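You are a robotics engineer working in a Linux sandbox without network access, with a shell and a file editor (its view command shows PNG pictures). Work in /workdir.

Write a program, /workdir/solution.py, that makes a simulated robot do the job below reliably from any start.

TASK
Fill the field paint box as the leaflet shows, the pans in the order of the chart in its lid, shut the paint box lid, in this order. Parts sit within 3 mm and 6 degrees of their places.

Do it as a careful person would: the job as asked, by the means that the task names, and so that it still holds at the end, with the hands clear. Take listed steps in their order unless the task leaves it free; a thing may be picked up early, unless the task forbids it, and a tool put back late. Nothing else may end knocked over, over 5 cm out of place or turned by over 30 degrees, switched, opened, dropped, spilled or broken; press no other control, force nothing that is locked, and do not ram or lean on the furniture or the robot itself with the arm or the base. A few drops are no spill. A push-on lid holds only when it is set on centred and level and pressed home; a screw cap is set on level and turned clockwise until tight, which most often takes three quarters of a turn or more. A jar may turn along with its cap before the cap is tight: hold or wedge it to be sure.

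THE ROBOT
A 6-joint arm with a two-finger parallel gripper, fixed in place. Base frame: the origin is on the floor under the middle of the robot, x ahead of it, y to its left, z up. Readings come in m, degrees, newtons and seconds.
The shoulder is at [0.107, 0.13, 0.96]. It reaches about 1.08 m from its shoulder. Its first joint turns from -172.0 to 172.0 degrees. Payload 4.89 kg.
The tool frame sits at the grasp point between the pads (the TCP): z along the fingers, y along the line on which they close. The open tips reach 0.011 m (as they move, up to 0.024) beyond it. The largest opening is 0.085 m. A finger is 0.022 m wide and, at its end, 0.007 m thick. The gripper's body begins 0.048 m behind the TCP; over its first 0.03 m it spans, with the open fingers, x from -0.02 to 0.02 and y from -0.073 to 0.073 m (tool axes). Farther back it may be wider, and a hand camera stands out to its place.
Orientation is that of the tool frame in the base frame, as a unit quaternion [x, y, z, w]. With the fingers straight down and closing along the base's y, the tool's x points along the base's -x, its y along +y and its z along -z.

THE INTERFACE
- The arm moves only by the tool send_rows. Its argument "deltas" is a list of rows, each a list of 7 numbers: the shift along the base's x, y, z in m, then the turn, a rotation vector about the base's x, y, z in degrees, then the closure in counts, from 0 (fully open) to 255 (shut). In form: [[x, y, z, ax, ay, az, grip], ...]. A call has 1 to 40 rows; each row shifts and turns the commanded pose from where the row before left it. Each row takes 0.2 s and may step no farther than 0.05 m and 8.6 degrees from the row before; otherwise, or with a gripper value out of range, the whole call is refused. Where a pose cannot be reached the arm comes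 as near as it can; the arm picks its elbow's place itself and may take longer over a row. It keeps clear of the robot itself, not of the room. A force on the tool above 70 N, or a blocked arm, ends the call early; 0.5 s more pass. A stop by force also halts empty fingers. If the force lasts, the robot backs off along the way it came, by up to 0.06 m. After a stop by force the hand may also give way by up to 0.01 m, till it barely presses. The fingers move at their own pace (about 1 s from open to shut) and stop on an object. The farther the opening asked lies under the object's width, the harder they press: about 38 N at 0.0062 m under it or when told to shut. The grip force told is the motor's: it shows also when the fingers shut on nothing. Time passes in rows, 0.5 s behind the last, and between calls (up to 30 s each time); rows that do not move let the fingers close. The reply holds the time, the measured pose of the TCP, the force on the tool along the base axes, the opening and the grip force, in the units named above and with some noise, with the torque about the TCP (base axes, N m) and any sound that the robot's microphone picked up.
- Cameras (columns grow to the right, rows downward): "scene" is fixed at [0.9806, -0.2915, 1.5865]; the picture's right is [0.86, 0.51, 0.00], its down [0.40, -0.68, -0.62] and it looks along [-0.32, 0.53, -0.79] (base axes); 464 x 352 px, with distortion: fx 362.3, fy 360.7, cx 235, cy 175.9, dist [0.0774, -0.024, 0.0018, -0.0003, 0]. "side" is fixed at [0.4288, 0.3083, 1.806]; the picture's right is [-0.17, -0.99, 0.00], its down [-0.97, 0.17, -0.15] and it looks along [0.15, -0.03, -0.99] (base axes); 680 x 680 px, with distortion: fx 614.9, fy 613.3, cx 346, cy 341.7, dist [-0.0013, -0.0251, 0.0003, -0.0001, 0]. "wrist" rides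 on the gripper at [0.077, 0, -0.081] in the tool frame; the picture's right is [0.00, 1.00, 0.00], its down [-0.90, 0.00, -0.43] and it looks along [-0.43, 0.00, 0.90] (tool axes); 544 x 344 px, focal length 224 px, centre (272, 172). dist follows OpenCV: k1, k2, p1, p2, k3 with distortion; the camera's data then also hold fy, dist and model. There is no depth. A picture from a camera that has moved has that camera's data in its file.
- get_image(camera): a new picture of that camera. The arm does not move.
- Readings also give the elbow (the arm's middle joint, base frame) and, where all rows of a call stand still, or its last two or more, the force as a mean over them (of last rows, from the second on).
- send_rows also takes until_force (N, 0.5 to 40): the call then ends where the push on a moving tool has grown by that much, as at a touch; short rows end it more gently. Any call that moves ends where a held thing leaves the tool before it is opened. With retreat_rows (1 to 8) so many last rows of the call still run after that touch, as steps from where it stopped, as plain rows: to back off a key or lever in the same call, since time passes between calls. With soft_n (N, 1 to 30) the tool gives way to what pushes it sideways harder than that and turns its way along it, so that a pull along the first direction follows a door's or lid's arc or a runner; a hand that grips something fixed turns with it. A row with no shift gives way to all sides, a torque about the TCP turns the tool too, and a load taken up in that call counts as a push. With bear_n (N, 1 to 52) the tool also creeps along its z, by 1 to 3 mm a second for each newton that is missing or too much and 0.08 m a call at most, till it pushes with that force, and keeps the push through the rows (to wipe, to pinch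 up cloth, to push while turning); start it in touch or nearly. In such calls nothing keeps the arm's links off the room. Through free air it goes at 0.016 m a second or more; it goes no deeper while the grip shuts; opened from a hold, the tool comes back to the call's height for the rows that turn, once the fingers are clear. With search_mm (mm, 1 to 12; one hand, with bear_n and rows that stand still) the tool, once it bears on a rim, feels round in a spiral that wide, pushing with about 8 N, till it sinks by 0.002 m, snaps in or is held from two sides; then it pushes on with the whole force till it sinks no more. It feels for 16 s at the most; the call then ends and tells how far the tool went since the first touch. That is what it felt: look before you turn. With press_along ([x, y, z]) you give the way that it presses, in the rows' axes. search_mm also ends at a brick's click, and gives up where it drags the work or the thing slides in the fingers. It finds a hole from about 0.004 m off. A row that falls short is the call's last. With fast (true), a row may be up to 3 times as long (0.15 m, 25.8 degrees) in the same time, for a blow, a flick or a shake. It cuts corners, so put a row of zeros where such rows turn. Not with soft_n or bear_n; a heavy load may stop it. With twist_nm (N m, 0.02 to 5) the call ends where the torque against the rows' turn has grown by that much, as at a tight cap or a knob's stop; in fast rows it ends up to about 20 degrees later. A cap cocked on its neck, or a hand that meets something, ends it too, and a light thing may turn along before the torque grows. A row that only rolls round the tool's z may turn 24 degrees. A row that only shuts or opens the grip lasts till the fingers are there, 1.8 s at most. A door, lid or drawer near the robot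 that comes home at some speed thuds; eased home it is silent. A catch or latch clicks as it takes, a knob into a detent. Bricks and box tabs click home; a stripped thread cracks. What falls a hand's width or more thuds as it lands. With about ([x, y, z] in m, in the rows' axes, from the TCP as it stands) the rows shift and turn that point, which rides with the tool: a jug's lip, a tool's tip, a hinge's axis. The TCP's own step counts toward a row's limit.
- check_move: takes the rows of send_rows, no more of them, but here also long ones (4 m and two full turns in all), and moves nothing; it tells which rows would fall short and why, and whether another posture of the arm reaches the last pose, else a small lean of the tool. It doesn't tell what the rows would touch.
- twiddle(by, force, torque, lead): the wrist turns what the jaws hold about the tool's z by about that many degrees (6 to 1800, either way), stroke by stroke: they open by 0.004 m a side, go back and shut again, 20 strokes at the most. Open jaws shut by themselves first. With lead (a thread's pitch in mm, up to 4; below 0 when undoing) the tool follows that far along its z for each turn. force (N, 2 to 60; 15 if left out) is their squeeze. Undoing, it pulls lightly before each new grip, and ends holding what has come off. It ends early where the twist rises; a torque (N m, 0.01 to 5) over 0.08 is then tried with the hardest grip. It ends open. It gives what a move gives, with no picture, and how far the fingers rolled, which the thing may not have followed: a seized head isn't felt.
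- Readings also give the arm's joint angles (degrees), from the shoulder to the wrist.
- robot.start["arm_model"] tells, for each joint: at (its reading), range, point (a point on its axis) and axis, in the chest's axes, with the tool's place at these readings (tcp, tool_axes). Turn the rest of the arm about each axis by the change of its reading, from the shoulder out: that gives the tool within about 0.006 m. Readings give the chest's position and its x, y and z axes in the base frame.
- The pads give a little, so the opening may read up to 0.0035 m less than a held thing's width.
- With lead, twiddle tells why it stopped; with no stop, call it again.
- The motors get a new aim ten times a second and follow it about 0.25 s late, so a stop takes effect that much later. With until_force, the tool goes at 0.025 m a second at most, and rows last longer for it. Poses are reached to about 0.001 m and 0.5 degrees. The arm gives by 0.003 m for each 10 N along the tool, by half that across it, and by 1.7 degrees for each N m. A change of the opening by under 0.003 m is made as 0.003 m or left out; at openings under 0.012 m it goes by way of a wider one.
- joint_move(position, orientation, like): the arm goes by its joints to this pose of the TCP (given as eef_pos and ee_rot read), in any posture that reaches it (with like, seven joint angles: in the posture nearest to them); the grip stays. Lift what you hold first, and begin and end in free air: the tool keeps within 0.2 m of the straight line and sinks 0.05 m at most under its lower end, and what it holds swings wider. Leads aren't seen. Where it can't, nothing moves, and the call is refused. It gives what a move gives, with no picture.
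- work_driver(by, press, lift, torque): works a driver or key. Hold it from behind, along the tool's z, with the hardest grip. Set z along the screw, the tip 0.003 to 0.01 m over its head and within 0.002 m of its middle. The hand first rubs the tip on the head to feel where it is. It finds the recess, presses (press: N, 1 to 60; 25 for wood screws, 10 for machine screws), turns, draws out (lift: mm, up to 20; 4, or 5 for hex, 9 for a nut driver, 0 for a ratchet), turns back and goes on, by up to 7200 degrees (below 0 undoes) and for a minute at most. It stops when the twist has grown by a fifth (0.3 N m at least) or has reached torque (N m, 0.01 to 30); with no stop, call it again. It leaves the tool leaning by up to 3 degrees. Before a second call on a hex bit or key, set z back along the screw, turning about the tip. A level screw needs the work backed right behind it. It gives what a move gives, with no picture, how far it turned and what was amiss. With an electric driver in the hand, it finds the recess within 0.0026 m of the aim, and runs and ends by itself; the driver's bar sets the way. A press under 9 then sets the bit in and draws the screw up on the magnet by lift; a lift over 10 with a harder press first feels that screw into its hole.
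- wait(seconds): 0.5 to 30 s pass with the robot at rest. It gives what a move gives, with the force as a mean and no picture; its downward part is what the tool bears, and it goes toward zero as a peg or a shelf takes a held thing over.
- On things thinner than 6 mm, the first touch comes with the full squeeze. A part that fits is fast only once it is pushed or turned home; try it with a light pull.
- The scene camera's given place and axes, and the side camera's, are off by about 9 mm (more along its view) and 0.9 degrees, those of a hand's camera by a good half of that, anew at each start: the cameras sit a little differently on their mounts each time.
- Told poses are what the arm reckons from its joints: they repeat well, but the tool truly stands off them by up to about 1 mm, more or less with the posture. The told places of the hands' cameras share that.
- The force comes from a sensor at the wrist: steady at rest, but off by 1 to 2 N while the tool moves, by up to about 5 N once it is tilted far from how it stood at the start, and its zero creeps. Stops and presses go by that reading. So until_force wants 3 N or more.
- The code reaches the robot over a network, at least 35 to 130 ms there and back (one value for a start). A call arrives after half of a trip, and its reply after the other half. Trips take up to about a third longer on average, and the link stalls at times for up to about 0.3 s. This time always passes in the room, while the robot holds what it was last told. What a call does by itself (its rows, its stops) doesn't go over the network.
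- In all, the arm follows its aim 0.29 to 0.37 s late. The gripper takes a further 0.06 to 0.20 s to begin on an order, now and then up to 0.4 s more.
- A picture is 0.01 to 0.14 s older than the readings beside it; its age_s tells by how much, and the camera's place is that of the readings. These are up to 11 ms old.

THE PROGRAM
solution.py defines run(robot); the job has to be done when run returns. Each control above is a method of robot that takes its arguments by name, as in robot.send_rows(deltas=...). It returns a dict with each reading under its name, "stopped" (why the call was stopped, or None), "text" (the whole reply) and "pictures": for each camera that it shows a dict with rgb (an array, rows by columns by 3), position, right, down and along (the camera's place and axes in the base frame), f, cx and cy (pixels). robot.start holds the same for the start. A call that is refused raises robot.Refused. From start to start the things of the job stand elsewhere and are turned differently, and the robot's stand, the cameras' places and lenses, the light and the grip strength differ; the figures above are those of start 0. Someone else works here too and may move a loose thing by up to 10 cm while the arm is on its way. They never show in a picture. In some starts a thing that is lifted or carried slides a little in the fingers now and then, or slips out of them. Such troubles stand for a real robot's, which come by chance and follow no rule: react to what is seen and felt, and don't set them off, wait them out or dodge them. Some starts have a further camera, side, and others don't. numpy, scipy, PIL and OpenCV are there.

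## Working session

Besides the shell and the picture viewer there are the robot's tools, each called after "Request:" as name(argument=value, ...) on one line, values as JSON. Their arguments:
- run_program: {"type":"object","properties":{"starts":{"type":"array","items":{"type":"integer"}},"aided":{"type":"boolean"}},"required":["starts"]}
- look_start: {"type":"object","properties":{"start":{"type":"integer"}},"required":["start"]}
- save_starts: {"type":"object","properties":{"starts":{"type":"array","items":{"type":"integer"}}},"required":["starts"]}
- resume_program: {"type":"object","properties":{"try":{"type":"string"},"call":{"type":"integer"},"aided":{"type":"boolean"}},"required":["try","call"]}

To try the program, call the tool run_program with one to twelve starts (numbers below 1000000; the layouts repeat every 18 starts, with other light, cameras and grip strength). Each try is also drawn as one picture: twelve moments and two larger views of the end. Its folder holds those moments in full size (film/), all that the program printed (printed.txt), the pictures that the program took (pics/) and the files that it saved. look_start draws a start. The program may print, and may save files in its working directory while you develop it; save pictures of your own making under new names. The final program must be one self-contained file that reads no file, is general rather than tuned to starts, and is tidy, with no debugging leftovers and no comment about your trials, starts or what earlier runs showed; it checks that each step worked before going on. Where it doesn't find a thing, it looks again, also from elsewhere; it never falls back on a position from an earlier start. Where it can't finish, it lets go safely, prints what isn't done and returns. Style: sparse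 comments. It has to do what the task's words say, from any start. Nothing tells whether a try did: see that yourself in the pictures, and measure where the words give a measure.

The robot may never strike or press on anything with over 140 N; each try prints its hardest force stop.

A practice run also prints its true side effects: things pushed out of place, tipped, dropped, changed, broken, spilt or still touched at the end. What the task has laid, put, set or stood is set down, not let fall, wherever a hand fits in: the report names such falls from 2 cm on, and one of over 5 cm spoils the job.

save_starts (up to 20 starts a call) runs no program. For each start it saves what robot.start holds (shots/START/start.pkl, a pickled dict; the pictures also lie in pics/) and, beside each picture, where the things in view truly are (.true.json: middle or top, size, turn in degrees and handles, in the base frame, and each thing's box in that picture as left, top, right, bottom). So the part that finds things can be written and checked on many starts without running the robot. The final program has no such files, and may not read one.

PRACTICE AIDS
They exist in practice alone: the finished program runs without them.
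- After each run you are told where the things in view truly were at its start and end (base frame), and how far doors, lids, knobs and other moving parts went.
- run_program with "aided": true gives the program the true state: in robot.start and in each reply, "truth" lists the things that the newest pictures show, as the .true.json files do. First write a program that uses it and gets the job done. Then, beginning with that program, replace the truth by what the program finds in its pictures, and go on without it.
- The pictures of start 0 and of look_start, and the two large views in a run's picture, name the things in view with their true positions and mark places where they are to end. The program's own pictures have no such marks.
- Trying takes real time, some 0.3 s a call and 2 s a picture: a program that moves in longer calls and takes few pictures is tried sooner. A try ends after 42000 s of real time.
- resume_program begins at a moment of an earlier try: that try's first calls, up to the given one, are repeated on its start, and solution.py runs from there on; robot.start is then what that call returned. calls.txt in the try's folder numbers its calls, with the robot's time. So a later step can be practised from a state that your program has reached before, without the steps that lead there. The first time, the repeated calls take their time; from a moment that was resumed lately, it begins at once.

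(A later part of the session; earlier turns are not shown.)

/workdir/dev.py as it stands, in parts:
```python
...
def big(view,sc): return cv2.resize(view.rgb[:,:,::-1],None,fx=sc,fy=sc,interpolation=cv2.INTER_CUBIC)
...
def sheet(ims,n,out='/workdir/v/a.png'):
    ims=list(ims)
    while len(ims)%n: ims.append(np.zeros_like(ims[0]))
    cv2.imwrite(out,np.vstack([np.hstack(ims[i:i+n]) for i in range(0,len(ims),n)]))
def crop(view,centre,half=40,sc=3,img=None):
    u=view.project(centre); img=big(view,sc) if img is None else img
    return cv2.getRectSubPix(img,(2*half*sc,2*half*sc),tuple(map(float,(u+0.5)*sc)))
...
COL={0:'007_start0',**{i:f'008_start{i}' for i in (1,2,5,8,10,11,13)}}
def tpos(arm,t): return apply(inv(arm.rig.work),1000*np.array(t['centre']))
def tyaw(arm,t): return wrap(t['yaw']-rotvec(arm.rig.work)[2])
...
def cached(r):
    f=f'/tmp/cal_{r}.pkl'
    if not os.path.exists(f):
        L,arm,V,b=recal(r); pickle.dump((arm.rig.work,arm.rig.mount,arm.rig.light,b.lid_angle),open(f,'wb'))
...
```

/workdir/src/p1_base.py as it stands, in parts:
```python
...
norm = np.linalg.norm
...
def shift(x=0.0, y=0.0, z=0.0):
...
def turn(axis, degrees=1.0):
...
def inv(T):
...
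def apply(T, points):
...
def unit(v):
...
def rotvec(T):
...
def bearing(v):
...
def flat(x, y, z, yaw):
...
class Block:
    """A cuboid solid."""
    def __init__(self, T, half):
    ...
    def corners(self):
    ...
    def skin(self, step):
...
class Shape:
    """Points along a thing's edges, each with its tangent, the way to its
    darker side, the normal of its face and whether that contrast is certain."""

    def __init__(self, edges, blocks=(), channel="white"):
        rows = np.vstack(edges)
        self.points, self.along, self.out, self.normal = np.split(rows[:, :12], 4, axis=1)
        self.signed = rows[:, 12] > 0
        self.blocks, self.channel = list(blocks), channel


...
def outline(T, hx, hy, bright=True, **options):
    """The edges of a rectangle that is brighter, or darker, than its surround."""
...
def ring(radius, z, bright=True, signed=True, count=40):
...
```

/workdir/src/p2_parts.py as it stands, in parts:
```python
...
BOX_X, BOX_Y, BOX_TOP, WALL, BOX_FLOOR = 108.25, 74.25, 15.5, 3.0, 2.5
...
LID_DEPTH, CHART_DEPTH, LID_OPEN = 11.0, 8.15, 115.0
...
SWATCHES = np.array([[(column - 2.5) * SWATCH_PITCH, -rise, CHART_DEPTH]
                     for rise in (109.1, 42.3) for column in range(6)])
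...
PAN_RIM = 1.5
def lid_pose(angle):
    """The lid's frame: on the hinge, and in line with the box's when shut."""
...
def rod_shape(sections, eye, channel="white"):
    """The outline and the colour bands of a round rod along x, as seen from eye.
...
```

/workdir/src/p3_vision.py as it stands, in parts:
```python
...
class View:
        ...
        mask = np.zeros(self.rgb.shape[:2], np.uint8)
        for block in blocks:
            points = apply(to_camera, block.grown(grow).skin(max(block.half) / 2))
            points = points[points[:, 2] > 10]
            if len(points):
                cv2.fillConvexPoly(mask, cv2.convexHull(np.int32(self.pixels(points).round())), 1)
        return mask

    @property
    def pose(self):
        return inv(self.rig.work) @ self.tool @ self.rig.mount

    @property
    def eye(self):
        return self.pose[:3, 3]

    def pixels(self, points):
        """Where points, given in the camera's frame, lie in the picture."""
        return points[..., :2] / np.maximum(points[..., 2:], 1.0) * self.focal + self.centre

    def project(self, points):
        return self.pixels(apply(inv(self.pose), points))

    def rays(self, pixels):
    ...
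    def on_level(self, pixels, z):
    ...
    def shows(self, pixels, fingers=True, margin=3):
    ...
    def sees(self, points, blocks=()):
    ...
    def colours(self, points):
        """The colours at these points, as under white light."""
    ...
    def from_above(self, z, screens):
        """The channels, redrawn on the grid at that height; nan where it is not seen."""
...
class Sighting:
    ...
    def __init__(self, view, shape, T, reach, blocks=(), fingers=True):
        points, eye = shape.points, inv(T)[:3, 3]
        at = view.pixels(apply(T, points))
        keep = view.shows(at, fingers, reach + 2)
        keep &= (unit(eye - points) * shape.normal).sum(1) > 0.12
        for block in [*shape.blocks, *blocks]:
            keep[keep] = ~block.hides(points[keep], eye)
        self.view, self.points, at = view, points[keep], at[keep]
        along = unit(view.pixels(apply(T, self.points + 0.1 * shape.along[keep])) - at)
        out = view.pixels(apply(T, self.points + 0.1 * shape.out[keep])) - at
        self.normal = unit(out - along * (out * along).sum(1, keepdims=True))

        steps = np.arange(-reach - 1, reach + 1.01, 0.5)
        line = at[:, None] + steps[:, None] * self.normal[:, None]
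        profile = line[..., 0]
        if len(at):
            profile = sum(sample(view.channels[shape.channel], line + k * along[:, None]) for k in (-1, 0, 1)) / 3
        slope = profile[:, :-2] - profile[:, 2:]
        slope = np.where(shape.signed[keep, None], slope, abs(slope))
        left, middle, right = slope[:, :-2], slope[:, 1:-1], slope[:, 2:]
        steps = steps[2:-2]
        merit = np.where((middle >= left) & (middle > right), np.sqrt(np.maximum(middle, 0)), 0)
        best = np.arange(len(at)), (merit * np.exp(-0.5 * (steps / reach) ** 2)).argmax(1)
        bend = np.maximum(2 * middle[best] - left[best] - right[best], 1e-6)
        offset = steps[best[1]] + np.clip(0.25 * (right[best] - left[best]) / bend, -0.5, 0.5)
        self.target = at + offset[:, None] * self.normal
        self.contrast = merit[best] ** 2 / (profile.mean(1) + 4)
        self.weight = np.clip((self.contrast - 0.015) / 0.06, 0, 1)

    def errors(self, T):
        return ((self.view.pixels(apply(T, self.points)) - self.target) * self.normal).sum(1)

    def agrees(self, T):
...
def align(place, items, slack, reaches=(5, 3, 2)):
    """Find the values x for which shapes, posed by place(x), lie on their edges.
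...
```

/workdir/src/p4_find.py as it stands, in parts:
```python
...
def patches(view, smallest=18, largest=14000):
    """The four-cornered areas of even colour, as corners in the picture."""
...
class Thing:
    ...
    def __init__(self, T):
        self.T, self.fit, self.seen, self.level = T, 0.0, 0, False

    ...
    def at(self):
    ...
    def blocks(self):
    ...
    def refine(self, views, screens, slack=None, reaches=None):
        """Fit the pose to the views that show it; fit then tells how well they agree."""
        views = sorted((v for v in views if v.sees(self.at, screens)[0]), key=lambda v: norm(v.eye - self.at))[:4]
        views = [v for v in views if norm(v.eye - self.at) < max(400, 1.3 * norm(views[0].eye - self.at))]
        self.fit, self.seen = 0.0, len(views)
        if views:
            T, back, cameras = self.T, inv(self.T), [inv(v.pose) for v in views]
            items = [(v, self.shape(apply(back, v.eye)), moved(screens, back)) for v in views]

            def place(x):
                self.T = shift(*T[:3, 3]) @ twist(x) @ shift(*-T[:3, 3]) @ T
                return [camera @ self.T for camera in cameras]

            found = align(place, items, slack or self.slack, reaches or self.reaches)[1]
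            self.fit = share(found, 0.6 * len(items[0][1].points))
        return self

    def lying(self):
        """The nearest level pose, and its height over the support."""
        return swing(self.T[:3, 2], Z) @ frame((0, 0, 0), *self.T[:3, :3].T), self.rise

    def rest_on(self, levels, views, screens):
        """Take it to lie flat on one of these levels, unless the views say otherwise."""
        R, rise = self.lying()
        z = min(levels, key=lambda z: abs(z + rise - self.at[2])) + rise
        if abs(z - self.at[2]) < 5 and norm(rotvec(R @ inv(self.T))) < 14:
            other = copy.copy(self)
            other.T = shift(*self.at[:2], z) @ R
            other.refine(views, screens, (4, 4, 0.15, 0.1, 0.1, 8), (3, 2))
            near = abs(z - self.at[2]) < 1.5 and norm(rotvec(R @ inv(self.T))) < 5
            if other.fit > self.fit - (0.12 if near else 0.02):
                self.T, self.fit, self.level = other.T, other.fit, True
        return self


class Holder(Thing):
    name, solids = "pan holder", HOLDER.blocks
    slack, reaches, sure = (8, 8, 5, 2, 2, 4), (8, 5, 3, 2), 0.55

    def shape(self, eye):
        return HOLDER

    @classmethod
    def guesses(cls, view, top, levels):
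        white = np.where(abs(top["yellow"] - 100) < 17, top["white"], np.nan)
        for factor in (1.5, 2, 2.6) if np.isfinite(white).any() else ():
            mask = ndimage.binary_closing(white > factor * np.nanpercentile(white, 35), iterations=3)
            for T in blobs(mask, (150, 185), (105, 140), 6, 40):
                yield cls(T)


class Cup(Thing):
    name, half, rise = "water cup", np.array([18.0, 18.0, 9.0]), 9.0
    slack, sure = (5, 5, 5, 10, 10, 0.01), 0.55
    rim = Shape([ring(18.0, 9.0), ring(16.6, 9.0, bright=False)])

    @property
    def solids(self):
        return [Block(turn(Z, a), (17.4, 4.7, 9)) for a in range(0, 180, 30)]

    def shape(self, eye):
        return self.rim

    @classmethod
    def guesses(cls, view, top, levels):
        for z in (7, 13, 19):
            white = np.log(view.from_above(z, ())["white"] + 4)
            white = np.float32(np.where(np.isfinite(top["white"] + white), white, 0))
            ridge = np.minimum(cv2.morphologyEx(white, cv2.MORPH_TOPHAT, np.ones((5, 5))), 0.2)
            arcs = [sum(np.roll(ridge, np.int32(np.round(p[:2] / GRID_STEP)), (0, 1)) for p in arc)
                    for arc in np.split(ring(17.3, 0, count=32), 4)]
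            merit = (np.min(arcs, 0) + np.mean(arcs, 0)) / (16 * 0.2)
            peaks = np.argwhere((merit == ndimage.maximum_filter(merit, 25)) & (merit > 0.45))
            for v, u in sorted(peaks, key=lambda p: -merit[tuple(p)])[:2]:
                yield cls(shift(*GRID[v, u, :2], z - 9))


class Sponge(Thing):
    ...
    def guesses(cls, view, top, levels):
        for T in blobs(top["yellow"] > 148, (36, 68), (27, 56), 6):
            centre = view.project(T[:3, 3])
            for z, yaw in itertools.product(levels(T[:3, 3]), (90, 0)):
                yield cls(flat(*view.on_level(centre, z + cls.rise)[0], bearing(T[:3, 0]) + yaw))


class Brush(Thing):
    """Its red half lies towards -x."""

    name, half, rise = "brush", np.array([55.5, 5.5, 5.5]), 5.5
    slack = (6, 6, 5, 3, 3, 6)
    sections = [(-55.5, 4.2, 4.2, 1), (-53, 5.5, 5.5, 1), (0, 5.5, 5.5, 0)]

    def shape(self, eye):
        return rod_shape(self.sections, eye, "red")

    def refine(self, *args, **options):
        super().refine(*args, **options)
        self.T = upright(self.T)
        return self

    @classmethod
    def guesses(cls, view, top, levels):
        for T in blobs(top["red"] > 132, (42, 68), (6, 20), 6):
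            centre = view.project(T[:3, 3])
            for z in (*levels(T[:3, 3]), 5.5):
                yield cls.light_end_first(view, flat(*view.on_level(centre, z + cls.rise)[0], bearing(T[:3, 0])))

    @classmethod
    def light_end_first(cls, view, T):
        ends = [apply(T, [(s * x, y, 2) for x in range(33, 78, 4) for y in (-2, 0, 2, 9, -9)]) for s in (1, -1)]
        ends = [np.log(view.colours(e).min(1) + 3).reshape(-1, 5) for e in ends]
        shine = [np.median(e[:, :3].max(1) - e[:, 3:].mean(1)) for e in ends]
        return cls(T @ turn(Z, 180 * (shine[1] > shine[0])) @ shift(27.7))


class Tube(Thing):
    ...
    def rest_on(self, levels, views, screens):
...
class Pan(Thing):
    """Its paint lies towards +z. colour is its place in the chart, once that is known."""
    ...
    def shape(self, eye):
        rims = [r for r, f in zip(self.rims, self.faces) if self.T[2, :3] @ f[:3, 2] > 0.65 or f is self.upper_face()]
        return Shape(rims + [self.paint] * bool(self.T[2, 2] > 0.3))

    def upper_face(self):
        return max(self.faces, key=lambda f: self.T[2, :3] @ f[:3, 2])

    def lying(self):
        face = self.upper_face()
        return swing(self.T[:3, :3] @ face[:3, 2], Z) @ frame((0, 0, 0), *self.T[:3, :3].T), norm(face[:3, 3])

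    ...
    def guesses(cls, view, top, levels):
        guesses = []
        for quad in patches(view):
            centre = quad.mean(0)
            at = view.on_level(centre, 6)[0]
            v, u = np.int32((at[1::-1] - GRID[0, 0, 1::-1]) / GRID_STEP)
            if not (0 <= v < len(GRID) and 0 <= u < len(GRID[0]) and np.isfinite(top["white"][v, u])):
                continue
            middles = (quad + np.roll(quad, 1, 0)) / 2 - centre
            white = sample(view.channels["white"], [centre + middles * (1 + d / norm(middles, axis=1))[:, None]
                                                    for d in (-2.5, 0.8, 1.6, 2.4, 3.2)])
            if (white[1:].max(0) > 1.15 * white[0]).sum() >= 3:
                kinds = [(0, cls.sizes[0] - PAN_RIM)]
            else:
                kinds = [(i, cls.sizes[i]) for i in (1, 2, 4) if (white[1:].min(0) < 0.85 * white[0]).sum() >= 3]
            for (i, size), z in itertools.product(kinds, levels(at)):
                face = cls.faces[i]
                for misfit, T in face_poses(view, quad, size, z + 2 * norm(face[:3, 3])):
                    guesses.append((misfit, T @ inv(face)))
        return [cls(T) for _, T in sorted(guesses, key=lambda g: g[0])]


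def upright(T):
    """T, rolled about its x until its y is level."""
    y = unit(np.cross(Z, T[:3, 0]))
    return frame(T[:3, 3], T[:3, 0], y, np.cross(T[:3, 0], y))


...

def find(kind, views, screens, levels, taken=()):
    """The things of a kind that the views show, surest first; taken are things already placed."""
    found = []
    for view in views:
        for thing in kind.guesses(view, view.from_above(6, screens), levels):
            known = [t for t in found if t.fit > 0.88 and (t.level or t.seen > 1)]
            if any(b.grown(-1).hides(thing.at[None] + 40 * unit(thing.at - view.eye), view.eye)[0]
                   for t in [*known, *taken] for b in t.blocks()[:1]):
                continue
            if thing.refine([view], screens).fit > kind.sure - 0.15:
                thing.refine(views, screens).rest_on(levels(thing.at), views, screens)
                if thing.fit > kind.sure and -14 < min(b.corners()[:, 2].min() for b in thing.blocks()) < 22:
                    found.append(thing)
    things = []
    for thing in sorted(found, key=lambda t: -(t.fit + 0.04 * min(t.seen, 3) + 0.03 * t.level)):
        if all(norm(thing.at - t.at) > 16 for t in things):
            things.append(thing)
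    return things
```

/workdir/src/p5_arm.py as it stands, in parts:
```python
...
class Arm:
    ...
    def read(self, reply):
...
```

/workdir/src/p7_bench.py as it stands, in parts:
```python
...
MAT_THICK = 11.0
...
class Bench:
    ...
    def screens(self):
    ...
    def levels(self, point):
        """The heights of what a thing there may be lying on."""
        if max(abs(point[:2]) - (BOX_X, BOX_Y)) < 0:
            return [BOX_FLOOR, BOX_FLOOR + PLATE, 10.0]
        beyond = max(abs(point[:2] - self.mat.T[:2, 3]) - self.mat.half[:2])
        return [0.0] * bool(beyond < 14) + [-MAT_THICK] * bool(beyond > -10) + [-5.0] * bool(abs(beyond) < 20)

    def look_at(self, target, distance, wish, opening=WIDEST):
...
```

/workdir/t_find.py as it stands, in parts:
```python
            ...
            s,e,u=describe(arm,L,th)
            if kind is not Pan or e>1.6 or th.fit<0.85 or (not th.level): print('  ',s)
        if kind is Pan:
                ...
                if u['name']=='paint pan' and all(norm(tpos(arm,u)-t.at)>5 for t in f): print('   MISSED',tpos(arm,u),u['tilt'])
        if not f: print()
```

```bash
cd /workdir && python - <<'EOF'
s=open('src/p1_base.py').read()
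s=s.replace('def __init__(self, edges, blocks=(), channel="white"):','def __init__(self, edges, blocks=(), channel="white", thin=False):').replace("self.blocks, self.channel = list(blocks), channel","self.blocks, self.channel, self.thin = list(blocks), channel, thin")
s=s.replace('''darker side, the normal of its face and whether that contrast is certain."""''','''darker side, the normal of its face and whether that contrast is certain.
    thin says that the edges border a narrow bright rim, which blur widens."""''')
open('src/p1_base.py','w').write(s)
s=open('src/p3_vision.py').read()
s=s.replace('''        self.target = at + offset[:, None] * self.normal
        self.contrast = merit[best] ** 2 / (profile.mean(1) + 4)
        self.weight = np.clip((self.contrast - 0.015) / 0.06, 0, 1)
''','''        contrast = merit[best] ** 2 / (profile.mean(1) + 4)
        self.weight = np.clip((contrast - 0.015) / 0.06, 0, 1)
        if shape.thin:
            offset -= np.clip(offset @ self.weight / (self.weight.sum() + 1), 0, 1.2)
        self.target = at + offset[:, None] * self.normal
''')
open('src/p3_vision.py','w').write(s)
s=open('src/p4_find.py').read()
s=s.replace("rim = Shape([ring(18.0, 9.0), ring(16.6, 9.0, bright=False)])","rim = Shape([ring(18.0, 9.0), ring(16.6, 9.0, bright=False)], thin=True)")
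s=s.replace("        return Shape(rims + [self.paint] * bool(self.T[2, 2] > 0.3))","        painted = bool(self.T[2, 2] > 0.3)\n        return Shape(rims + [self.paint] * painted, thin=painted)")
s=s.replace('''    sections = [(-55.5, 4.2, 4.2, 1), (-53, 5.5, 5.5, 1), (0, 5.5, 5.5, 0)]

    def shape(self, eye):
        return rod_shape(self.sections, eye, "red")
''','''
    def shape(self, eye):
        tone, channel = (1, "red") if self.in_box else (-1, "white")
        return rod_shape([(-55.5, 4.2, 4.2, tone), (-53, 5.5, 5.5, tone), (0, 5.5, 5.5, 0)], eye, channel)
''')
s=s.replace('''    @property
    def solids(self):
        return [Block(np.eye(4), self.half)]
''','''    @property
    def in_box(self):
        return max(abs(self.at[:2]) - (BOX_X, BOX_Y)) < 0

    @property
    def solids(self):
        return [Block(np.eye(4), self.half)]
''')
a=s.index("        R, rise = self.lying()"); b=s.index("class Holder")
s=s[:a]+'''        R, rise = self.lying()
        z, tilt = min(levels, key=lambda z: abs(z + rise - self.at[2])) + rise, norm(rotvec(R @ inv(self.T)))
        if self.eye is not None and abs(z - self.at[2]) < 9 and tilt < 18:
            other, ray = copy.copy(self), self.at - self.eye
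            other.T = shift(*self.at + ray * (z - self.at[2]) / ray[2]) @ R
            other.refine(views, screens, (4, 4, 0.05, 0.05, 0.05, 8), (3, 2))
            if other.fit > self.fit - (0.12 if abs(z - self.at[2]) < 2 and tilt < 7 else 0.04):
                self.T, self.fit, self.level = other.T, other.fit, True
        return self


'''+s[b:]
s=s.replace("self.T, self.fit, self.seen, self.level = T, 0.0, 0, False","self.T, self.fit, self.seen, self.eye, self.level = T, 0.0, 0, None, False")
s=s.replace("""        self.fit, self.seen = 0.0, len(views)
        if views:
""","""        self.fit, self.seen, self.level = 0.0, len(views), False
        if views:
            self.eye = views[0].eye
""")
a=s.index("def find(")
s=s[:a]+'''def find(kind, views, screens, levels, taken=()):
    """The things of a kind that the views show, surest first; taken are things already found."""
    found, others = [], [b for t in taken for b in t.blocks()]
    for view in views:
        for thing in kind.guesses(view, view.from_above(6, screens + others), levels):
            if any(t.fit > 0.85 and t.seen > 1 and norm(np.cross(t.at - thing.at, unit(thing.at - view.eye))) < 14
                   for t in found):
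                continue
            if thing.refine([view], screens).fit > kind.sure - 0.15:
                thing.refine(views, screens).rest_on(levels(thing.at), views, screens)
                lowest = min(b.corners()[:, 2].min() for b in thing.blocks())
                if thing.fit > kind.sure and min(levels(thing.at)) - 6 < lowest < max(levels(thing.at)) + 11:
                    found.append(thing)
    things = []
    for thing in sorted(found, key=lambda t: -(t.fit + 0.04 * min(t.seen, 3) + 0.03 * t.level)):
        if all(norm(thing.at - t.at) > 16 for t in things):
            things.append(thing)
    return things
'''
open('src/p4_find.py','w').write(s)
EOF
python t_find.py 0 2 1 5 > /tmp/a.txt & python t_find.py 8 10 11 13 > /tmp/b.txt; wait; cat /tmp/a.txt /tmp/b.txt | cut -c1-125
```

```text
start 0 7
  Holder 1 1.2s    holder [-235.2  119.5    7.9] fit 0.98 n2 - tilt 0 | err [0.2 0.2 0.4] -0.1 true tilt 0
  Sponge 1 0.5s    sponge [360.5 122.4   7.8] fit 0.79 n1 - tilt 19 | err [ 0.6 -2.4  4.2] 2.0 true tilt 14
  Brush 1 0.6s    brush [234.7 149.8  11.7] fit 0.79 n3 - tilt 1 | err [ 0.7 -0.1  1.1] -0.3 true tilt 0
  Tube 1 0.5s    t tube [219.2  70.2   7.1] fit 0.96 n2 - tilt 3 | err [1.3 0.1 1.6] 0.3 true tilt 3
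  Cup 1 2.3s    er cup [-199.9   26.9    9. ] fit 0.83 n3 L tilt 0
  Pan 12 4.0s    nt pan [-400.2  153.9   -5. ] fit 1.00 n1 L tilt 0 | err [0.  1.7 0.4] -0.2 true tilt 0
   nt pan [ -11.9 -108.1    6. ] fit 0.79 n4 L tilt 180 | err [0.3 0.5 0.4] 0.2 true tilt 0
start 2 7
  Holder 1 1.2s    holder [-234.9  120.     8. ] fit 0.98 n3 - tilt 0 | err [-0.   0.4  0.1] 0.0 true tilt 0
  Sponge 1 0.3s    sponge [369.   46.6  -0.8] fit 0.97 n2 - tilt 5 | err [-0.6  0.5  2.3] 0.6 true tilt 0
  Brush 1 0.3s    brush [236.3 149.8  10.6] fit 0.88 n3 - tilt 1 | err [ 0.9  0.3 -0.4] 0.1 true tilt 0
  Tube 1 0.5s    t tube [191.4  39.4   6.1] fit 0.95 n3 - tilt 2 | err [-0.1  0.1  0.1] 0.3 true tilt 3
  Cup 1 2.2s    er cup [-304.1  -94.9    9. ] fit 1.00 n2 L tilt 0 | err [0.3 0.4 0.1] 64.2 true tilt 0
  Pan 13 4.4s    nt pan [ 225.2 -153.1    1.8] fit 1.00 n2 - tilt 23 | err [0.  0.  0.9] 0.3 true tilt 23
   nt pan [ 78.2 237.5  -5. ] fit 0.93 n2 - tilt 168 | err [-0.3  0.1  0.1] 2.5 true tilt 180
   nt pan [-387.5  -83.    -1.8] fit 0.82 n1 - tilt 108 | err [15.2 14.3  3.2] -9.3 true tilt 0
start 1 7
  Holder 1 0.9s    holder [-235.2  119.5    8.5] fit 0.97 n2 - tilt 0 | err [-0.9 -0.4  0.2] -0.0 true tilt 0
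  Sponge 1 0.5s    sponge [276.2  22.1  10.2] fit 0.91 n3 - tilt 6 | err [-0.1 -0.5  2. ] 1.5 true tilt 0
  Brush 1 0.4s    brush [235.1 150.2  11.6] fit 0.85 n3 - tilt 0 | err [-0.9 -0.4  0.3] -0.1 true tilt 0
  Tube 1 0.4s    t tube [207.7  39.9   6.3] fit 0.92 n3 - tilt 3 | err [-1.5 -0.3  0.1] -0.2 true tilt 3
  Cup 1 1.8s    er cup [-313.4 -111.9    9. ] fit 1.00 n1 L tilt 0
  Pan 13 2.8s    nt pan [ 65.3 234.   -3.6] fit 0.99 n3 - tilt 177 | err [-1.7 -0.6  1.2] -1.0 true tilt 0
   nt pan [-363.    -1.2   -5. ] fit 1.00 n2 L tilt 0 | err [-1.6 -0.8 -0.2] -0.7 true tilt 0
   nt pan [ 14.9 206.5   4.6] fit 0.95 n3 - tilt 148 | err [-0.4 -0.5  1.4] -1.5 true tilt 34
   nt pan [-389.3 -100.1   -5. ] fit 0.90 n2 L tilt 0 | err [-1.8 -1.4 -0.2] 0.6 true tilt 0
   nt pan [-503.8  273.9   -5. ] fit 0.77 n1 - tilt 165 | err [-141.6  219.9   -4.3] -17.3 true tilt 90
start 5 7
  Holder 1 0.8s    holder [-234.8  121.3    8.8] fit 0.98 n1 - tilt 0 | err [-1.2 -0.5  0.9] 0.2 true tilt 0
  Sponge 1 0.5s    sponge [309.  209.7   7.1] fit 0.95 n1 - tilt 18 | err [-0.8 -0.2  1.3] 1.2 true tilt 18
  Brush 1 0.5s    brush [235.4 149.9  11.7] fit 0.82 n2 - tilt 0 | err [-0.6  0.4  0.8] 0.3 true tilt 0
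  Tube 1 0.4s    t tube [208.   44.4   6.1] fit 0.98 n2 - tilt 2 | err [-0.8 -0.5  0.2] -0.1 true tilt 3
  Cup 1 2.2s    er cup [-200.2   27.9    9. ] fit 0.78 n2 L tilt 0
  Pan 15 4.5s    nt pan [-198.9  -73.3    7.3] fit 1.00 n3 - tilt 1 | err [ 0.2 -1.2  1.4] 0.9 true tilt 0
   nt pan [-141.  -100.3    7.1] fit 1.00 n3 - tilt 1 | err [ 0.2 -1.1  1.2] -0.0 true tilt 0
   nt pan [193.7 -24.3   7.4] fit 1.00 n3 - tilt 1 | err [-0.6  0.1  1.5] 0.7 true tilt 0
   nt pan [-118.6  200.     7.5] fit 1.00 n3 - tilt 1 | err [-1.4 -0.4  1.6] -0.2 true tilt 0
   nt pan [-352.2 -114.6    3.1] fit 1.00 n1 - tilt 26 | err [ 1.2 -0.8  2.3] 0.4 true tilt 28
   nt pan [476.5 304.6   0.1] fit 0.97 n1 - tilt 77 | err [ 78.5 148.1   5.2] -66.4 true tilt 0
   nt pan [  15.9 -118.     7.3] fit 0.88 n3 - tilt 176 | err [0.2 0.3 1.4] 0.9 true tilt 0
   nt pan [465.  383.1   5. ] fit 0.95 n1 - tilt 89 | err [ 67.  226.6  10.1] -68.6 true tilt 0
   nt pan [437.3 372.1   4.8] fit 0.82 n1 - tilt 118 | err [ 39.3 215.6   9.9] 63.8 true tilt 0
   nt pan [-508.3  264.9   -7.8] fit 0.74 n1 - tilt 163 | err [-183.1  233.9  -13.7] 30.4 true tilt 0
   MISSED [257.09 106.92   5.88] 0
start 8 7
  Holder 1 1.0s    holder [-235.4  118.9    8.3] fit 0.92 n1 - tilt 0 | err [-0.  -0.2  0. ] -0.2 true tilt 0
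  Sponge 0 0.5s 
  Brush 1 0.5s    brush [234.3 150.   12.3] fit 0.75 n4 - tilt 0 | err [-0.5 -0.8  1. ] 0.2 true tilt 0
  Tube 1 0.3s    t tube [184.5  65.    6.7] fit 0.87 n4 - tilt 3 | err [ 0.4 -0.8  0.4] -0.3 true tilt 3
  Cup 0 1.7s 
  Pan 12 3.1s    nt pan [240.5  23.2   7.2] fit 1.00 n3 - tilt 1 | err [0.4 0.4 0.9] 0.0 true tilt 0
   nt pan [351.7 112.3   2.2] fit 0.98 n3 - tilt 24 | err [ 0.9 -0.5 -0.1] -0.1 true tilt 25
   nt pan [163.  -17.6   7. ] fit 1.00 n2 - tilt 1 | err [-0.1 -1.2  0.7] -1.1 true tilt 0
   nt pan [ -4.8 208.5   1.4] fit 0.93 n3 - tilt 30 | err [ 0.3 -0.2 -0.9] -0.0 true tilt 32
   nt pan [271.8 215.9  -0.9] fit 0.90 n3 - tilt 98 | err [ 1.1  0.7 -0.2] -3.5 true tilt 90
start 10 7
  Holder 1 1.2s    holder [-235.4  119.4    8.4] fit 0.93 n2 - tilt 0 | err [-1.4  0.5  1.6] -0.1 true tilt 0
  Sponge 1 0.7s    sponge [326.6 124.8   8.5] fit 0.82 n2 L tilt 0 | err [0.5 0.9 1.7] 0.2 true tilt 0
  Brush 1 0.6s    brush [235.  149.8  11. ] fit 0.79 n2 - tilt 1 | err [-0.5  0.6  1.2] -0.5 true tilt 0
  Tube 1 0.4s    t tube [ 196.3 -113.3    6.1] fit 0.91 n2 - tilt 3 | err [0.  0.6 1.3] -0.2 true tilt 3
  Cup 1 2.2s    er cup [-200.2   26.6    9. ] fit 0.81 n4 L tilt 0 | err [-1.   0.3  1.2] -0.1 true tilt 0
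  Pan 11 4.0s    nt pan [-296.3   25.3    6.1] fit 1.00 n3 L tilt 0 | err [-1.   0.5  1.3] 0.3 true tilt 0
   nt pan [-350.3  -86.2    1.6] fit 0.98 n2 - tilt 24 | err [-1.4  0.8  0.9] -0.1 true tilt 27
   nt pan [345.1  63.6   5.5] fit 0.95 n2 - tilt 35 | err [-0.9  0.6  2.7] -1.9 true tilt 38
   nt pan [-10.3 183.8   8.2] fit 0.91 n3 - tilt 164 | err [-0.4  1.7  3.4] 0.3 true tilt 0
   MISSED [ 44.57 165.92   4.76] 0
start 11 7
  Holder 1 1.1s    holder [-235.5  118.9    7.9] fit 0.96 n3 - tilt 0 | err [-0.8  0.8 -0.4] -0.2 true tilt 0
  Sponge 1 0.5s    sponge [318.5 102.9  11. ] fit 0.87 n2 - tilt 5 | err [ 0.1 -0.2  2.6] 0.3 true tilt 0
  Brush 1 0.5s    brush [233.2 150.1  13.2] fit 0.89 n2 - tilt 1 | err [-2.1  0.4  1.8] -0.1 true tilt 0
  Tube 1 0.5s    t tube [230.8  26.7   6.1] fit 0.98 n2 - tilt 3 | err [ 0.1  0.9 -0.3] -0.2 true tilt 3
  Cup 2 2.3s    er cup [-200.1   26.3    9. ] fit 0.69 n2 L tilt 0
   er cup [-503.4  304.7    6.1] fit 0.62 n1 - tilt 8
  Pan 14 4.5s    nt pan [-385.8  -11.7   -5. ] fit 1.00 n2 L tilt 0 | err [-1.6  0.8 -0.4] -0.4 true tilt 0
   nt pan [353.5 -67.7   2.6] fit 1.00 n1 - tilt 23 | err [-0.5  0.1  1.2] -0.2 true tilt 24
   nt pan [-359.6   89.6    4.4] fit 0.96 n2 - tilt 153 | err [1.9 1.  5. ] 7.6 true tilt 90
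   nt pan [-510.8  262.5   -7. ] fit 0.83 n1 - tilt 167 | err [-149.2  173.9   -6.4] -53.8 true tilt 90
   nt pan [502.8 289.2  -4.1] fit 0.79 n1 - tilt 154 | err [211.8  69.2  -3.5] -26.9 true tilt 90
   nt pan [-495.8  354.6   -6.4] fit 0.77 n1 - tilt 168 | err [-134.2  266.    -5.8] -1.6 true tilt 90
   MISSED [-361.54   88.6    -0.61] 90
   MISSED [ 136.2  -113.58    6.39] 0
start 13 7
  Holder 1 0.8s    holder [-235.1  119.4    8.2] fit 0.96 n2 - tilt 0 | err [-0.9  0.3  0. ] -0.0 true tilt 0
  Sponge 1 0.3s    sponge [381.  -51.6  -2.5] fit 0.89 n1 L tilt 0 | err [-0.2  0.3  0.3] -2.4 true tilt 0
  Brush 1 0.6s    brush [233.9 149.9  12.4] fit 0.76 n3 - tilt 1 | err [-2.2  0.2  1.2] -0.1 true tilt 0
  Tube 1 0.5s    t tube [223.9  62.2   7.5] fit 0.98 n1 - tilt 3 | err [-0.9  0.2  1.3] 0.2 true tilt 3
  Cup 1 1.6s    er cup [-199.9   26.9    9. ] fit 0.88 n2 L tilt 0
  Pan 12 2.2s    nt pan [-165.8  -38.8    7.3] fit 1.00 n2 - tilt 1 | err [-0.3 -0.2  1.1] -0.5 true tilt 0
   nt pan [-358.9   73.7    5. ] fit 1.00 n1 L tilt 90 | err [1.  1.3 5.8] -0.9 true tilt 90
   nt pan [  58.  -116.1   10.1] fit 0.85 n2 - tilt 164 | err [0.  0.2 3.9] -1.0 true tilt 0
   MISSED [-359.97   72.35   -0.78] 90
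```

```bash
cd /workdir && python - <<'EOF'
from dev import *
ims=[]
for i,p in ((5,(257,107,6)),(11,(136,-113,6)),(11,(-361,88,0)),(8,(344,-11,6)),(8,(-200,27,9)),(10,(44,166,6))):
    L,arm,V,b=cached(COL[i]); S=[v for v in V if v.tag=='survey']; p=np.array(p,float); row=[]
    for v in S:
        if v.shows(v.project(p),False):
            im=big(v,3)
            for k in patches(v): cv2.polylines(im,[np.int32((k+.5)*3)],True,(0,255,0),1)
            c=crop(v,p,40,3,im); cv2.putText(c,f"{i} {v.sees(p,b.screens())[0]} {norm(v.eye-p):.0f}",(2,14),0,.5,(0,0,255),1); row.append(c)
    ims+=(row+[np.zeros((240,240,3),np.uint8)]*5)[:5]
sheet(ims,5)
EOF
```

```text
(no output)
```

View /workdir/v/a.png

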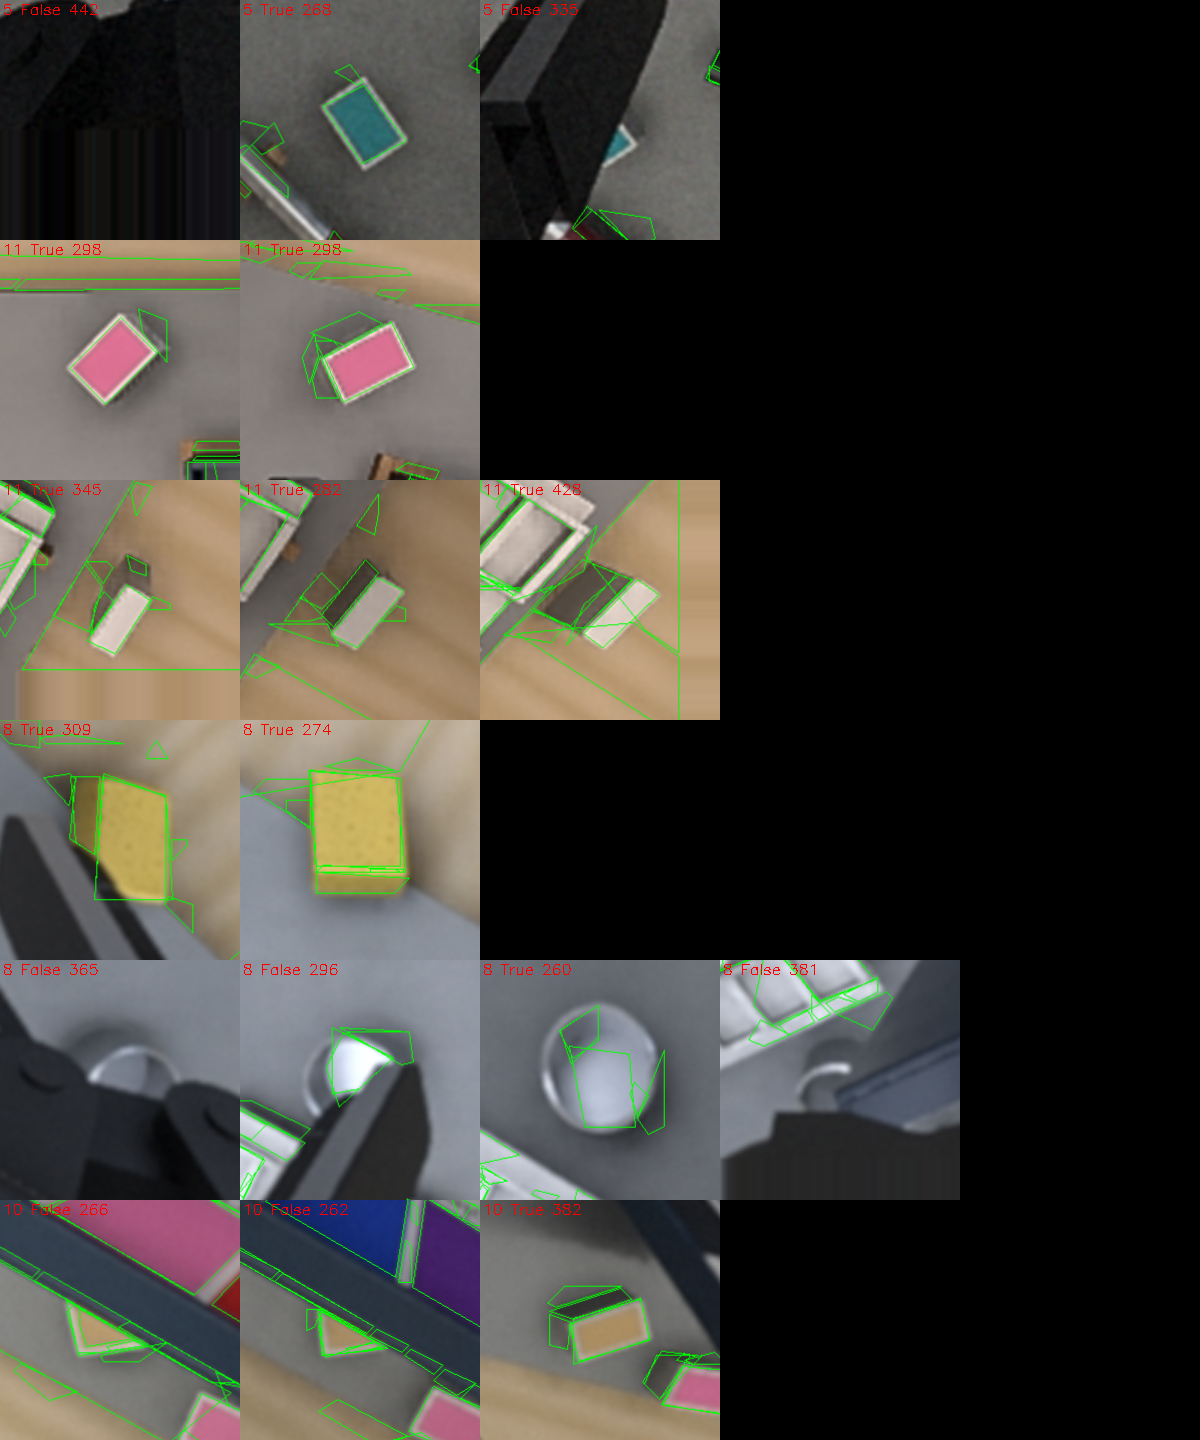

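```bash
cd /workdir && python - <<'EOF'
s=open('src/p4_find.py').read()
a=s.index("            if (white[1:].max(0) > 1.15"); b=s.index("            for (i, size), z in")
s=s[:a]+'''            neutral, kinds = is_neutral(view.colours(at)[0]), []
            if not neutral or (white[1:].max(0) > 1.15 * white[0]).sum() >= 3:
                kinds += [(0, cls.sizes[0] - PAN_RIM / 2)]
            if neutral and (white[1:].min(0) < 0.8 * white[0]).sum() >= 3:
                kinds += [(i, cls.sizes[i]) for i in (1, 2, 4)]
'''+s[b:]
s=s.replace('''def upright(T):''','''def is_neutral(colour):
    return colour.max() < 1.35 * colour.min() + 1


def upright(T):''')
s=s.replace('''    def upper_face(self):''','''    def face_colours(self, i, views, screens):
        """For each view of a face: the colour of its middle, of its rim and of what lies round it."""
        T, size = self.T @ self.faces[i], self.sizes[i]
        middle = apply(T, Block(np.eye(4), (*0.5 * size, 0)).skin(3))
        borders = [apply(T, np.vstack(outline(np.eye(4), *size + d))[:, :3]) for d in (-PAN_RIM / 2, 4)]
        return [(np.median(v.colours(middle), 0), *[np.percentile(v.colours(b), 60, axis=0) for b in borders], v)
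                for v in views if unit(v.eye - self.at) @ T[:3, 2] > 0.35 and v.sees(middle, screens).all()
                and norm(v.eye - self.at) < 1.5 * norm(self.eye - self.at)]

    def likely(self, views, screens):
        i = self.upper_face()
        seen = self.face_colours(i, views, screens)
        plain = [is_neutral(middle) and middle.min() > 0.85 * rim.min() for middle, rim, _, _ in seen]
        bright = [max(middle.min(), rim.min()) > 1.25 * ground.min() for middle, rim, ground, _ in seen]
        return bool(seen) and np.mean(bright) > 0.4 and (np.mean(plain) < 0.5 if i == 0 else np.mean(plain) > 0.5)

    def upper_face(self):''')
s=s.replace('''        return max(self.faces, key=lambda f: self.T[2, :3] @ f[:3, 2])
''','''        return int(np.argmax([self.T[2, :3] @ f[:3, 2] + 0.35 * (i == 0) for i, f in enumerate(self.faces)]))
''').replace("        face = self.upper_face()\n","        face = self.faces[self.upper_face()]\n")
s=s.replace('''        rims = [r for r, f in zip(self.rims, self.faces) if self.T[2, :3] @ f[:3, 2] > 0.65 or f is self.upper_face()]
        painted = bool(self.T[2, 2] > 0.3)
        return Shape(rims + [self.paint] * painted, thin=painted)
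''','''        i = self.upper_face()
        return Shape([self.rims[i]] + [self.paint] * (i == 0), thin=i == 0)
''')
s=s.replace('''    def lying(self):
        """The nearest''','''    def likely(self, views, screens):
        return True

    def lying(self):
        """The nearest''')
s=s.replace('''            found = align(place, items, slack or self.slack, reaches or self.reaches)[1]
''','''            slack = np.multiply(slack or self.slack, (1, 1, 0.15 if len(views) == 1 else 1, 1, 1, 1))
            found = align(place, items, slack, reaches or self.reaches)[1]
''')
s=s.replace('''                if thing.fit > kind.sure and min(levels(thing.at)) - 6 < lowest < max(levels(thing.at)) + 11:
''','''                supported = min(levels(thing.at)) - 6 < lowest < max(levels(thing.at)) + 11
                if thing.fit > kind.sure and supported and thing.likely(views, screens):
''')
s=s.replace('''            for z, yaw in itertools.product(levels(T[:3, 3]), (90, 0)):
                yield cls(flat(*view.on_level(centre, z + cls.rise)[0], bearing(T[:3, 0]) + yaw))
''','''            heights = levels(T[:3, 3])
            tilts = [0 * X] + [18 * d for d in (X, -X, Y, -Y)] * (len(heights) > 1)
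            for tilt, z, yaw in itertools.product(tilts, heights, (90, 0)):
                at = view.on_level(centre, z + cls.rise + 0.15 * norm(tilt))[0]
                yield cls(shift(*at) @ turn(tilt) @ turn(Z, bearing(T[:3, 0]) + yaw))
''')
s=s.replace("other.refine(views, screens, (4, 4, 0.05, 0.05, 0.05, 8), (3, 2))","other.refine(views, screens, (4, 4, 0.25, 0.05, 0.05, 8), (3, 2))")
open('src/p4_find.py','w').write(s)
EOF
sed -i 's/if kind is not Pan or e>1.6 or th.fit<0.85 or (not th.level): print/if e>2.6 or th.fit<0.85 or (kind is Pan and not th.level): print/; s/        if not f: print()/        print()/' t_find.py
python t_find.py 0 2 1 5 > /tmp/a.txt & python t_find.py 8 10 11 13 > /tmp/b.txt; wait; cat /tmp/a.txt /tmp/b.txt | cut -c1-125 | grep -v '^$' | grep -vE '^  [A-Z][a-z]+ 1 [0-9.]+s $'
python - <<'EOF'
from dev import *
L,arm,V,b=cached(COL[8]); S=[v for v in V if v.tag=='survey']
for v in S:
    for t in Cup.guesses(v,v.from_above(6,b.screens()),b.levels):
        p=t.at.copy(); print(v.index,p,t.refine([v],b.screens()).fit,t.at)
EOF
```

```text
start 0 7
  Sponge 1 0.9s    sponge [360.9 123.    6.5] fit 0.81 n1 - tilt 18 | err [ 0.9 -1.7  2.9] 2.5 true tilt 14
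  Brush 1 0.6s    brush [234.7 149.8  11.7] fit 0.78 n3 - tilt 1 | err [ 0.7 -0.1  1.1] -0.3 true tilt 0
  Cup 1 2.2s    er cup [-200.    26.7    8.6] fit 0.81 n3 L tilt 0
  Pan 13 3.3s    nt pan [240.9 209.    9.4] fit 0.77 n3 - tilt 53 | err [-9.9 -6.1 14.8] 81.9 true tilt 0
start 2 7
  Pan 13 4.2s    nt pan [ 225.2 -153.1    1.9] fit 1.00 n2 - tilt 23 | err [0.  0.  0.9] 0.3 true tilt 23
   nt pan [ 78.1 237.3  -4.6] fit 0.95 n2 - tilt 168 | err [-0.4 -0.   0.4] 2.5 true tilt 180
   nt pan [486.9 288.    7.3] fit 0.84 n1 - tilt 67 | err [176.  252.4   1.3] 2.7 true tilt 0
start 1 7
  Pan 12 4.5s    nt pan [ 14.9 206.3   4.4] fit 1.00 n3 - tilt 34 | err [-0.4 -0.7  1.2] -0.6 true tilt 34
start 5 7
  Brush 1 0.6s    brush [235.5 149.9  11.8] fit 0.83 n2 - tilt 0 | err [-0.6  0.4  0.9] 0.3 true tilt 0
  Cup 1 2.2s    er cup [-200.1   28.1    9.4] fit 0.79 n2 L tilt 0
  Pan 14 3.3s    nt pan [-355.  -114.8   -3.9] fit 1.00 n1 - tilt 24 | err [-1.6 -0.9 -4.8] 1.2 true tilt 28
   nt pan [476.1 304.1   0.7] fit 0.97 n1 - tilt 77 | err [ 78.  147.6   5.8] -66.9 true tilt 0
   nt pan [437.2 371.8   5.1] fit 0.82 n1 - tilt 118 | err [ 39.1 215.3  10.3] 63.7 true tilt 0
   MISSED [-353.4  -113.86    0.88] 28
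start 8 7
  Brush 1 0.6s    brush [234.5 150.   12.2] fit 0.74 n3 - tilt 0 | err [-0.3 -0.7  0.9] 0.2 true tilt 0
  Cup 0 2.2s 
  Pan 12 3.0s    nt pan [351.7 112.3   2.2] fit 0.99 n3 - tilt 24 | err [ 0.8 -0.5 -0.1] -0.1 true tilt 25
   nt pan [ -4.8 208.5   1.4] fit 0.93 n3 - tilt 30 | err [ 0.3 -0.2 -0.9] -0.1 true tilt 32
   nt pan [271.8 215.9  -0.9] fit 0.90 n3 - tilt 98 | err [ 1.1  0.7 -0.2] -3.2 true tilt 90
start 10 7
  Sponge 1 1.7s    sponge [326.6 124.7   8.6] fit 0.83 n2 L tilt 0 | err [0.5 0.9 1.9] 0.1 true tilt 0
  Brush 1 0.6s    brush [235.  149.8  11.1] fit 0.80 n2 - tilt 1 | err [-0.5  0.6  1.4] -0.6 true tilt 0
  Cup 1 2.5s    er cup [-200.3   26.6    8.9] fit 0.81 n4 L tilt 0 | err [-1.1  0.3  1.1] -0.1 true tilt 0
  Pan 12 4.0s    nt pan [-350.4  -86.2    1.6] fit 0.98 n2 - tilt 24 | err [-1.4  0.8  0.8] -0.0 true tilt 27
   nt pan [345.1  63.6   5.4] fit 0.94 n2 - tilt 35 | err [-0.9  0.6  2.6] -1.9 true tilt 38
   nt pan [477.9 314.6  -4.9] fit 0.73 n1 - tilt 160 | err [131.9 251.5  -7.6] -63.5 true tilt 38
   MISSED [ 44.57 165.92   4.76] 0
start 11 7
  Sponge 1 0.6s    sponge [318.4 103.7  11.1] fit 0.90 n2 - tilt 11 | err [0.  0.6 2.7] 1.5 true tilt 0
  Brush 1 0.6s    brush [233.2 150.2  13.2] fit 0.88 n2 - tilt 1 | err [-2.1  0.4  1.8] -0.0 true tilt 0
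  Cup 2 2.5s    er cup [-200.3   26.2    8.6] fit 0.76 n2 L tilt 0
   er cup [-505.4  307.2    4.2] fit 0.61 n1 - tilt 8
  Pan 14 4.4s    nt pan [-358.9   89.5    5.6] fit 0.97 n2 - tilt 152 | err [2.6 0.9 6.2] 5.1 true tilt 90
   nt pan [355.7 -66.7  -4.1] fit 1.00 n1 - tilt 21 | err [ 1.7  1.1 -5.5] 0.0 true tilt 24
   nt pan [-508.1  260.6   -5. ] fit 0.80 n1 - tilt 168 | err [-146.6  172.    -4.4] -53.0 true tilt 90
   nt pan [502.7 289.1  -4. ] fit 0.79 n1 - tilt 154 | err [211.7  69.1  -3.4] -26.8 true tilt 90
   MISSED [-361.54   88.6    -0.61] 90
   MISSED [354.04 -67.78   1.39] 24
start 13 7
  Brush 1 0.7s    brush [234.6 149.8  11.6] fit 0.78 n3 - tilt 1 | err [-1.5  0.2  0.4] -0.2 true tilt 0
  Pan 12 3.4s    nt pan [-358.9   73.7    5. ] fit 1.00 n1 L tilt 90 | err [1.  1.3 5.8] -0.2 true tilt 90
   MISSED [-359.97   72.35   -0.78] 90
10 [-245.     88.75   -2.  ] 0.25097904 [-245.65   90.92   -1.89]
10 [-272.5   90.    -2. ] 0.30413133 [-273.3    91.27   -1.88]
10 [-272.5    88.75    4.  ] 0.3650675 [-272.39   90.03    4.06]
10 [-246.25   88.75    4.  ] 0.32924777 [-246.28   89.9     4.08]
10 [-272.5    88.75   10.  ] 0.4127612 [-271.63   88.94   10.01]
10 [-246.25   88.75   10.  ] 0.36187094 [-246.57   88.71    9.99]
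```

```bash
cd /workdir && python - <<'EOF'
s=open('src/p7_bench.py').read()
s=s.replace('''        return [0.0] * bool(beyond < 14) + [-MAT_THICK] * bool(beyond > -10) + [-5.0] * bool(abs(beyond) < 20)
''','''        return [0.0] * bool(beyond < 18) + [-MAT_THICK] * bool(beyond > -10)
''')
open('src/p7_bench.py','w').write(s)
s=open('src/p4_find.py').read()
s=s.replace("(merit > 0.45))","(merit > 0.3))").replace("-merit[tuple(p)])[:2]:","-merit[tuple(p)])[:3]:")
s=s.replace('''            for (i, size), z in itertools.product(kinds, levels(at)):
''','''            for (i, size), z in itertools.product(kinds, {*levels(at), np.mean(levels(at))}):
''')
open('src/p4_find.py','w').write(s)
EOF
cat > t_col.py <<'EOF'
from dev import *
def feat(c,w): c=c/w.mean()+0.01; return np.array([np.log(c[0]/c[1]),np.log(c[2]/c[1]),np.log(c.mean())])
R={k:[] for k in range(12)};C={k:[] for k in range(12)};Q={k:[] for k in range(12)}
for i in COL:
    L,arm,V,b=cached(COL[i]); lid=lid_pose(b.lid_angle)
    g=Block(np.eye(4),(8,12,0)).skin(4); paper=apply(lid,[(x,-y,CHART_DEPTH) for x in range(-95,96,5) for y in (14,69,75,81,137)])
    for k in range(12):
        P=apply(lid,SWATCHES[k]+g)
        C[k].append(np.median([feat(np.median(v.colours(P),0),np.percentile(v.colours(paper[v.sees(paper)]),80,axis=0)) for v in V[1:8] if v.sees(P).all()],0))
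    S=[v for v in V if v.tag=='survey']
    for k,u in enumerate(L['things']):
        if u['name']=='paint pan' and u['tilt']<5:
            for vs,out in ((S,R),([v for v in V if v.tag==f'close{k}'],Q)):
                t=Pan(flat(*tpos(arm,u),tyaw(arm,u))).refine(vs,b.screens())
                if t.fit>0.8:
                    f=[feat(m,r) for m,r,_,_ in t.face_colours(0,vs,b.screens())]
                    if f:
                        f=np.median(f,0); j=int(np.argmin([norm((f-C[j][-1])*(1,1,.5)) for j in range(12)])); out[j].append(f-C[j][-1])
for k in range(12): print(k,np.mean(C[k],0),np.std(C[k],0),'|',len(R[k]),np.min(R[k],0),np.max(R[k],0),'|',len(Q[k]),np.min(Q[k],0),np.max(Q[k],0))
EOF
python t_col.py; python t_find.py 8 | grep Cup
```

```text
0 [ 0.26 -3.62 -0.49] [0.01 0.15 0.02] | 6 [-0.    0.41  0.1 ] [0.04 0.96 0.31] | 6 [ 0.02  0.36 -0.14] [0.05 0.89 0.11]
1 [ 1.57 -2.08 -0.75] [0.03 0.16 0.02] | 6 [-0.19  0.32  0.11] [-0.1   0.86  0.31] | 7 [-0.21  0.18 -0.08] [-0.01  0.9   0.03]
2 [ 3.1   0.06 -1.26] [0.1  0.02 0.03] | 7 [-1.05 -0.17 -0.11] [-0.59 -0.06  0.44] | 7 [-0.91 -0.14 -0.19] [-0.37 -0.08  0.07]
3 [ 1.46  0.82 -0.36] [0.03 0.01 0.01] | 6 [-0.2  -0.28 -0.07] [-0.1  -0.1   0.15] | 7 [-0.13 -0.18 -0.28] [ 0.01 -0.06  0.06]
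4 [ 1.44  2.32 -1.43] [0.05 0.05 0.04] | 6 [-0.49 -0.71 -0.05] [-0.32 -0.45  0.39] | 6 [-0.59 -0.84 -0.04] [-0.29 -0.39  0.14]
5 [-1.14  2.06 -1.29] [0.05 0.03 0.06] | 6 [ 0.3  -0.37 -0.02] [ 0.41 -0.31  0.36] | 6 [ 0.39 -0.5  -0.13] [ 0.55 -0.34  0.16]
6 [-3.19  0.29 -0.99] [0.12 0.01 0.03] | 8 [ 0.82 -0.16  0.09] [ 1.46 -0.04  0.4 ] | 8 [ 0.47 -0.13 -0.1 ] [ 1.16 -0.03  0.09]
7 [-1.75 -2.18 -1.89] [0.05 0.08 0.05] | 8 [0.28 0.31 0.28] [0.66 0.88 0.6 ] | 8 [ 0.28  0.26 -0.11] [0.54 0.63 0.22]
8 [ 0.37 -0.78 -0.56] [0.02 0.02 0.03] | 8 [-0.03 -0.3   0.04] [0.87 0.1  0.39] | 7 [-0.05  0.   -0.06] [0.06 0.15 0.2 ]
9 [ 0.93 -0.5  -2.56] [0.03 0.03 0.05] | 8 [-0.37  0.11  0.5 ] [-0.24  0.26  0.87] | 8 [-0.36  0.08  0.2 ] [-0.15  0.23  0.47]
10 [-0.12  0.24 -1.33] [0.01 0.01 0.05] | 7 [ 0.04 -0.15  0.09] [ 0.08 -0.06  0.41] | 5 [ 0.05 -0.14 -0.15] [ 0.08 -0.11  0.16]
11 [-0.07  0.18 -3.49] [0.02 0.01 0.1 ] | 5 [ 0.03 -0.13  0.82] [ 0.07 -0.07  1.07] | 5 [ 0.05 -0.12  0.53] [ 0.07 -0.09  0.89]
  Cup 1 1.4s    er cup [-200.4   26.     9. ] fit 0.72 n1 L tilt 0
```

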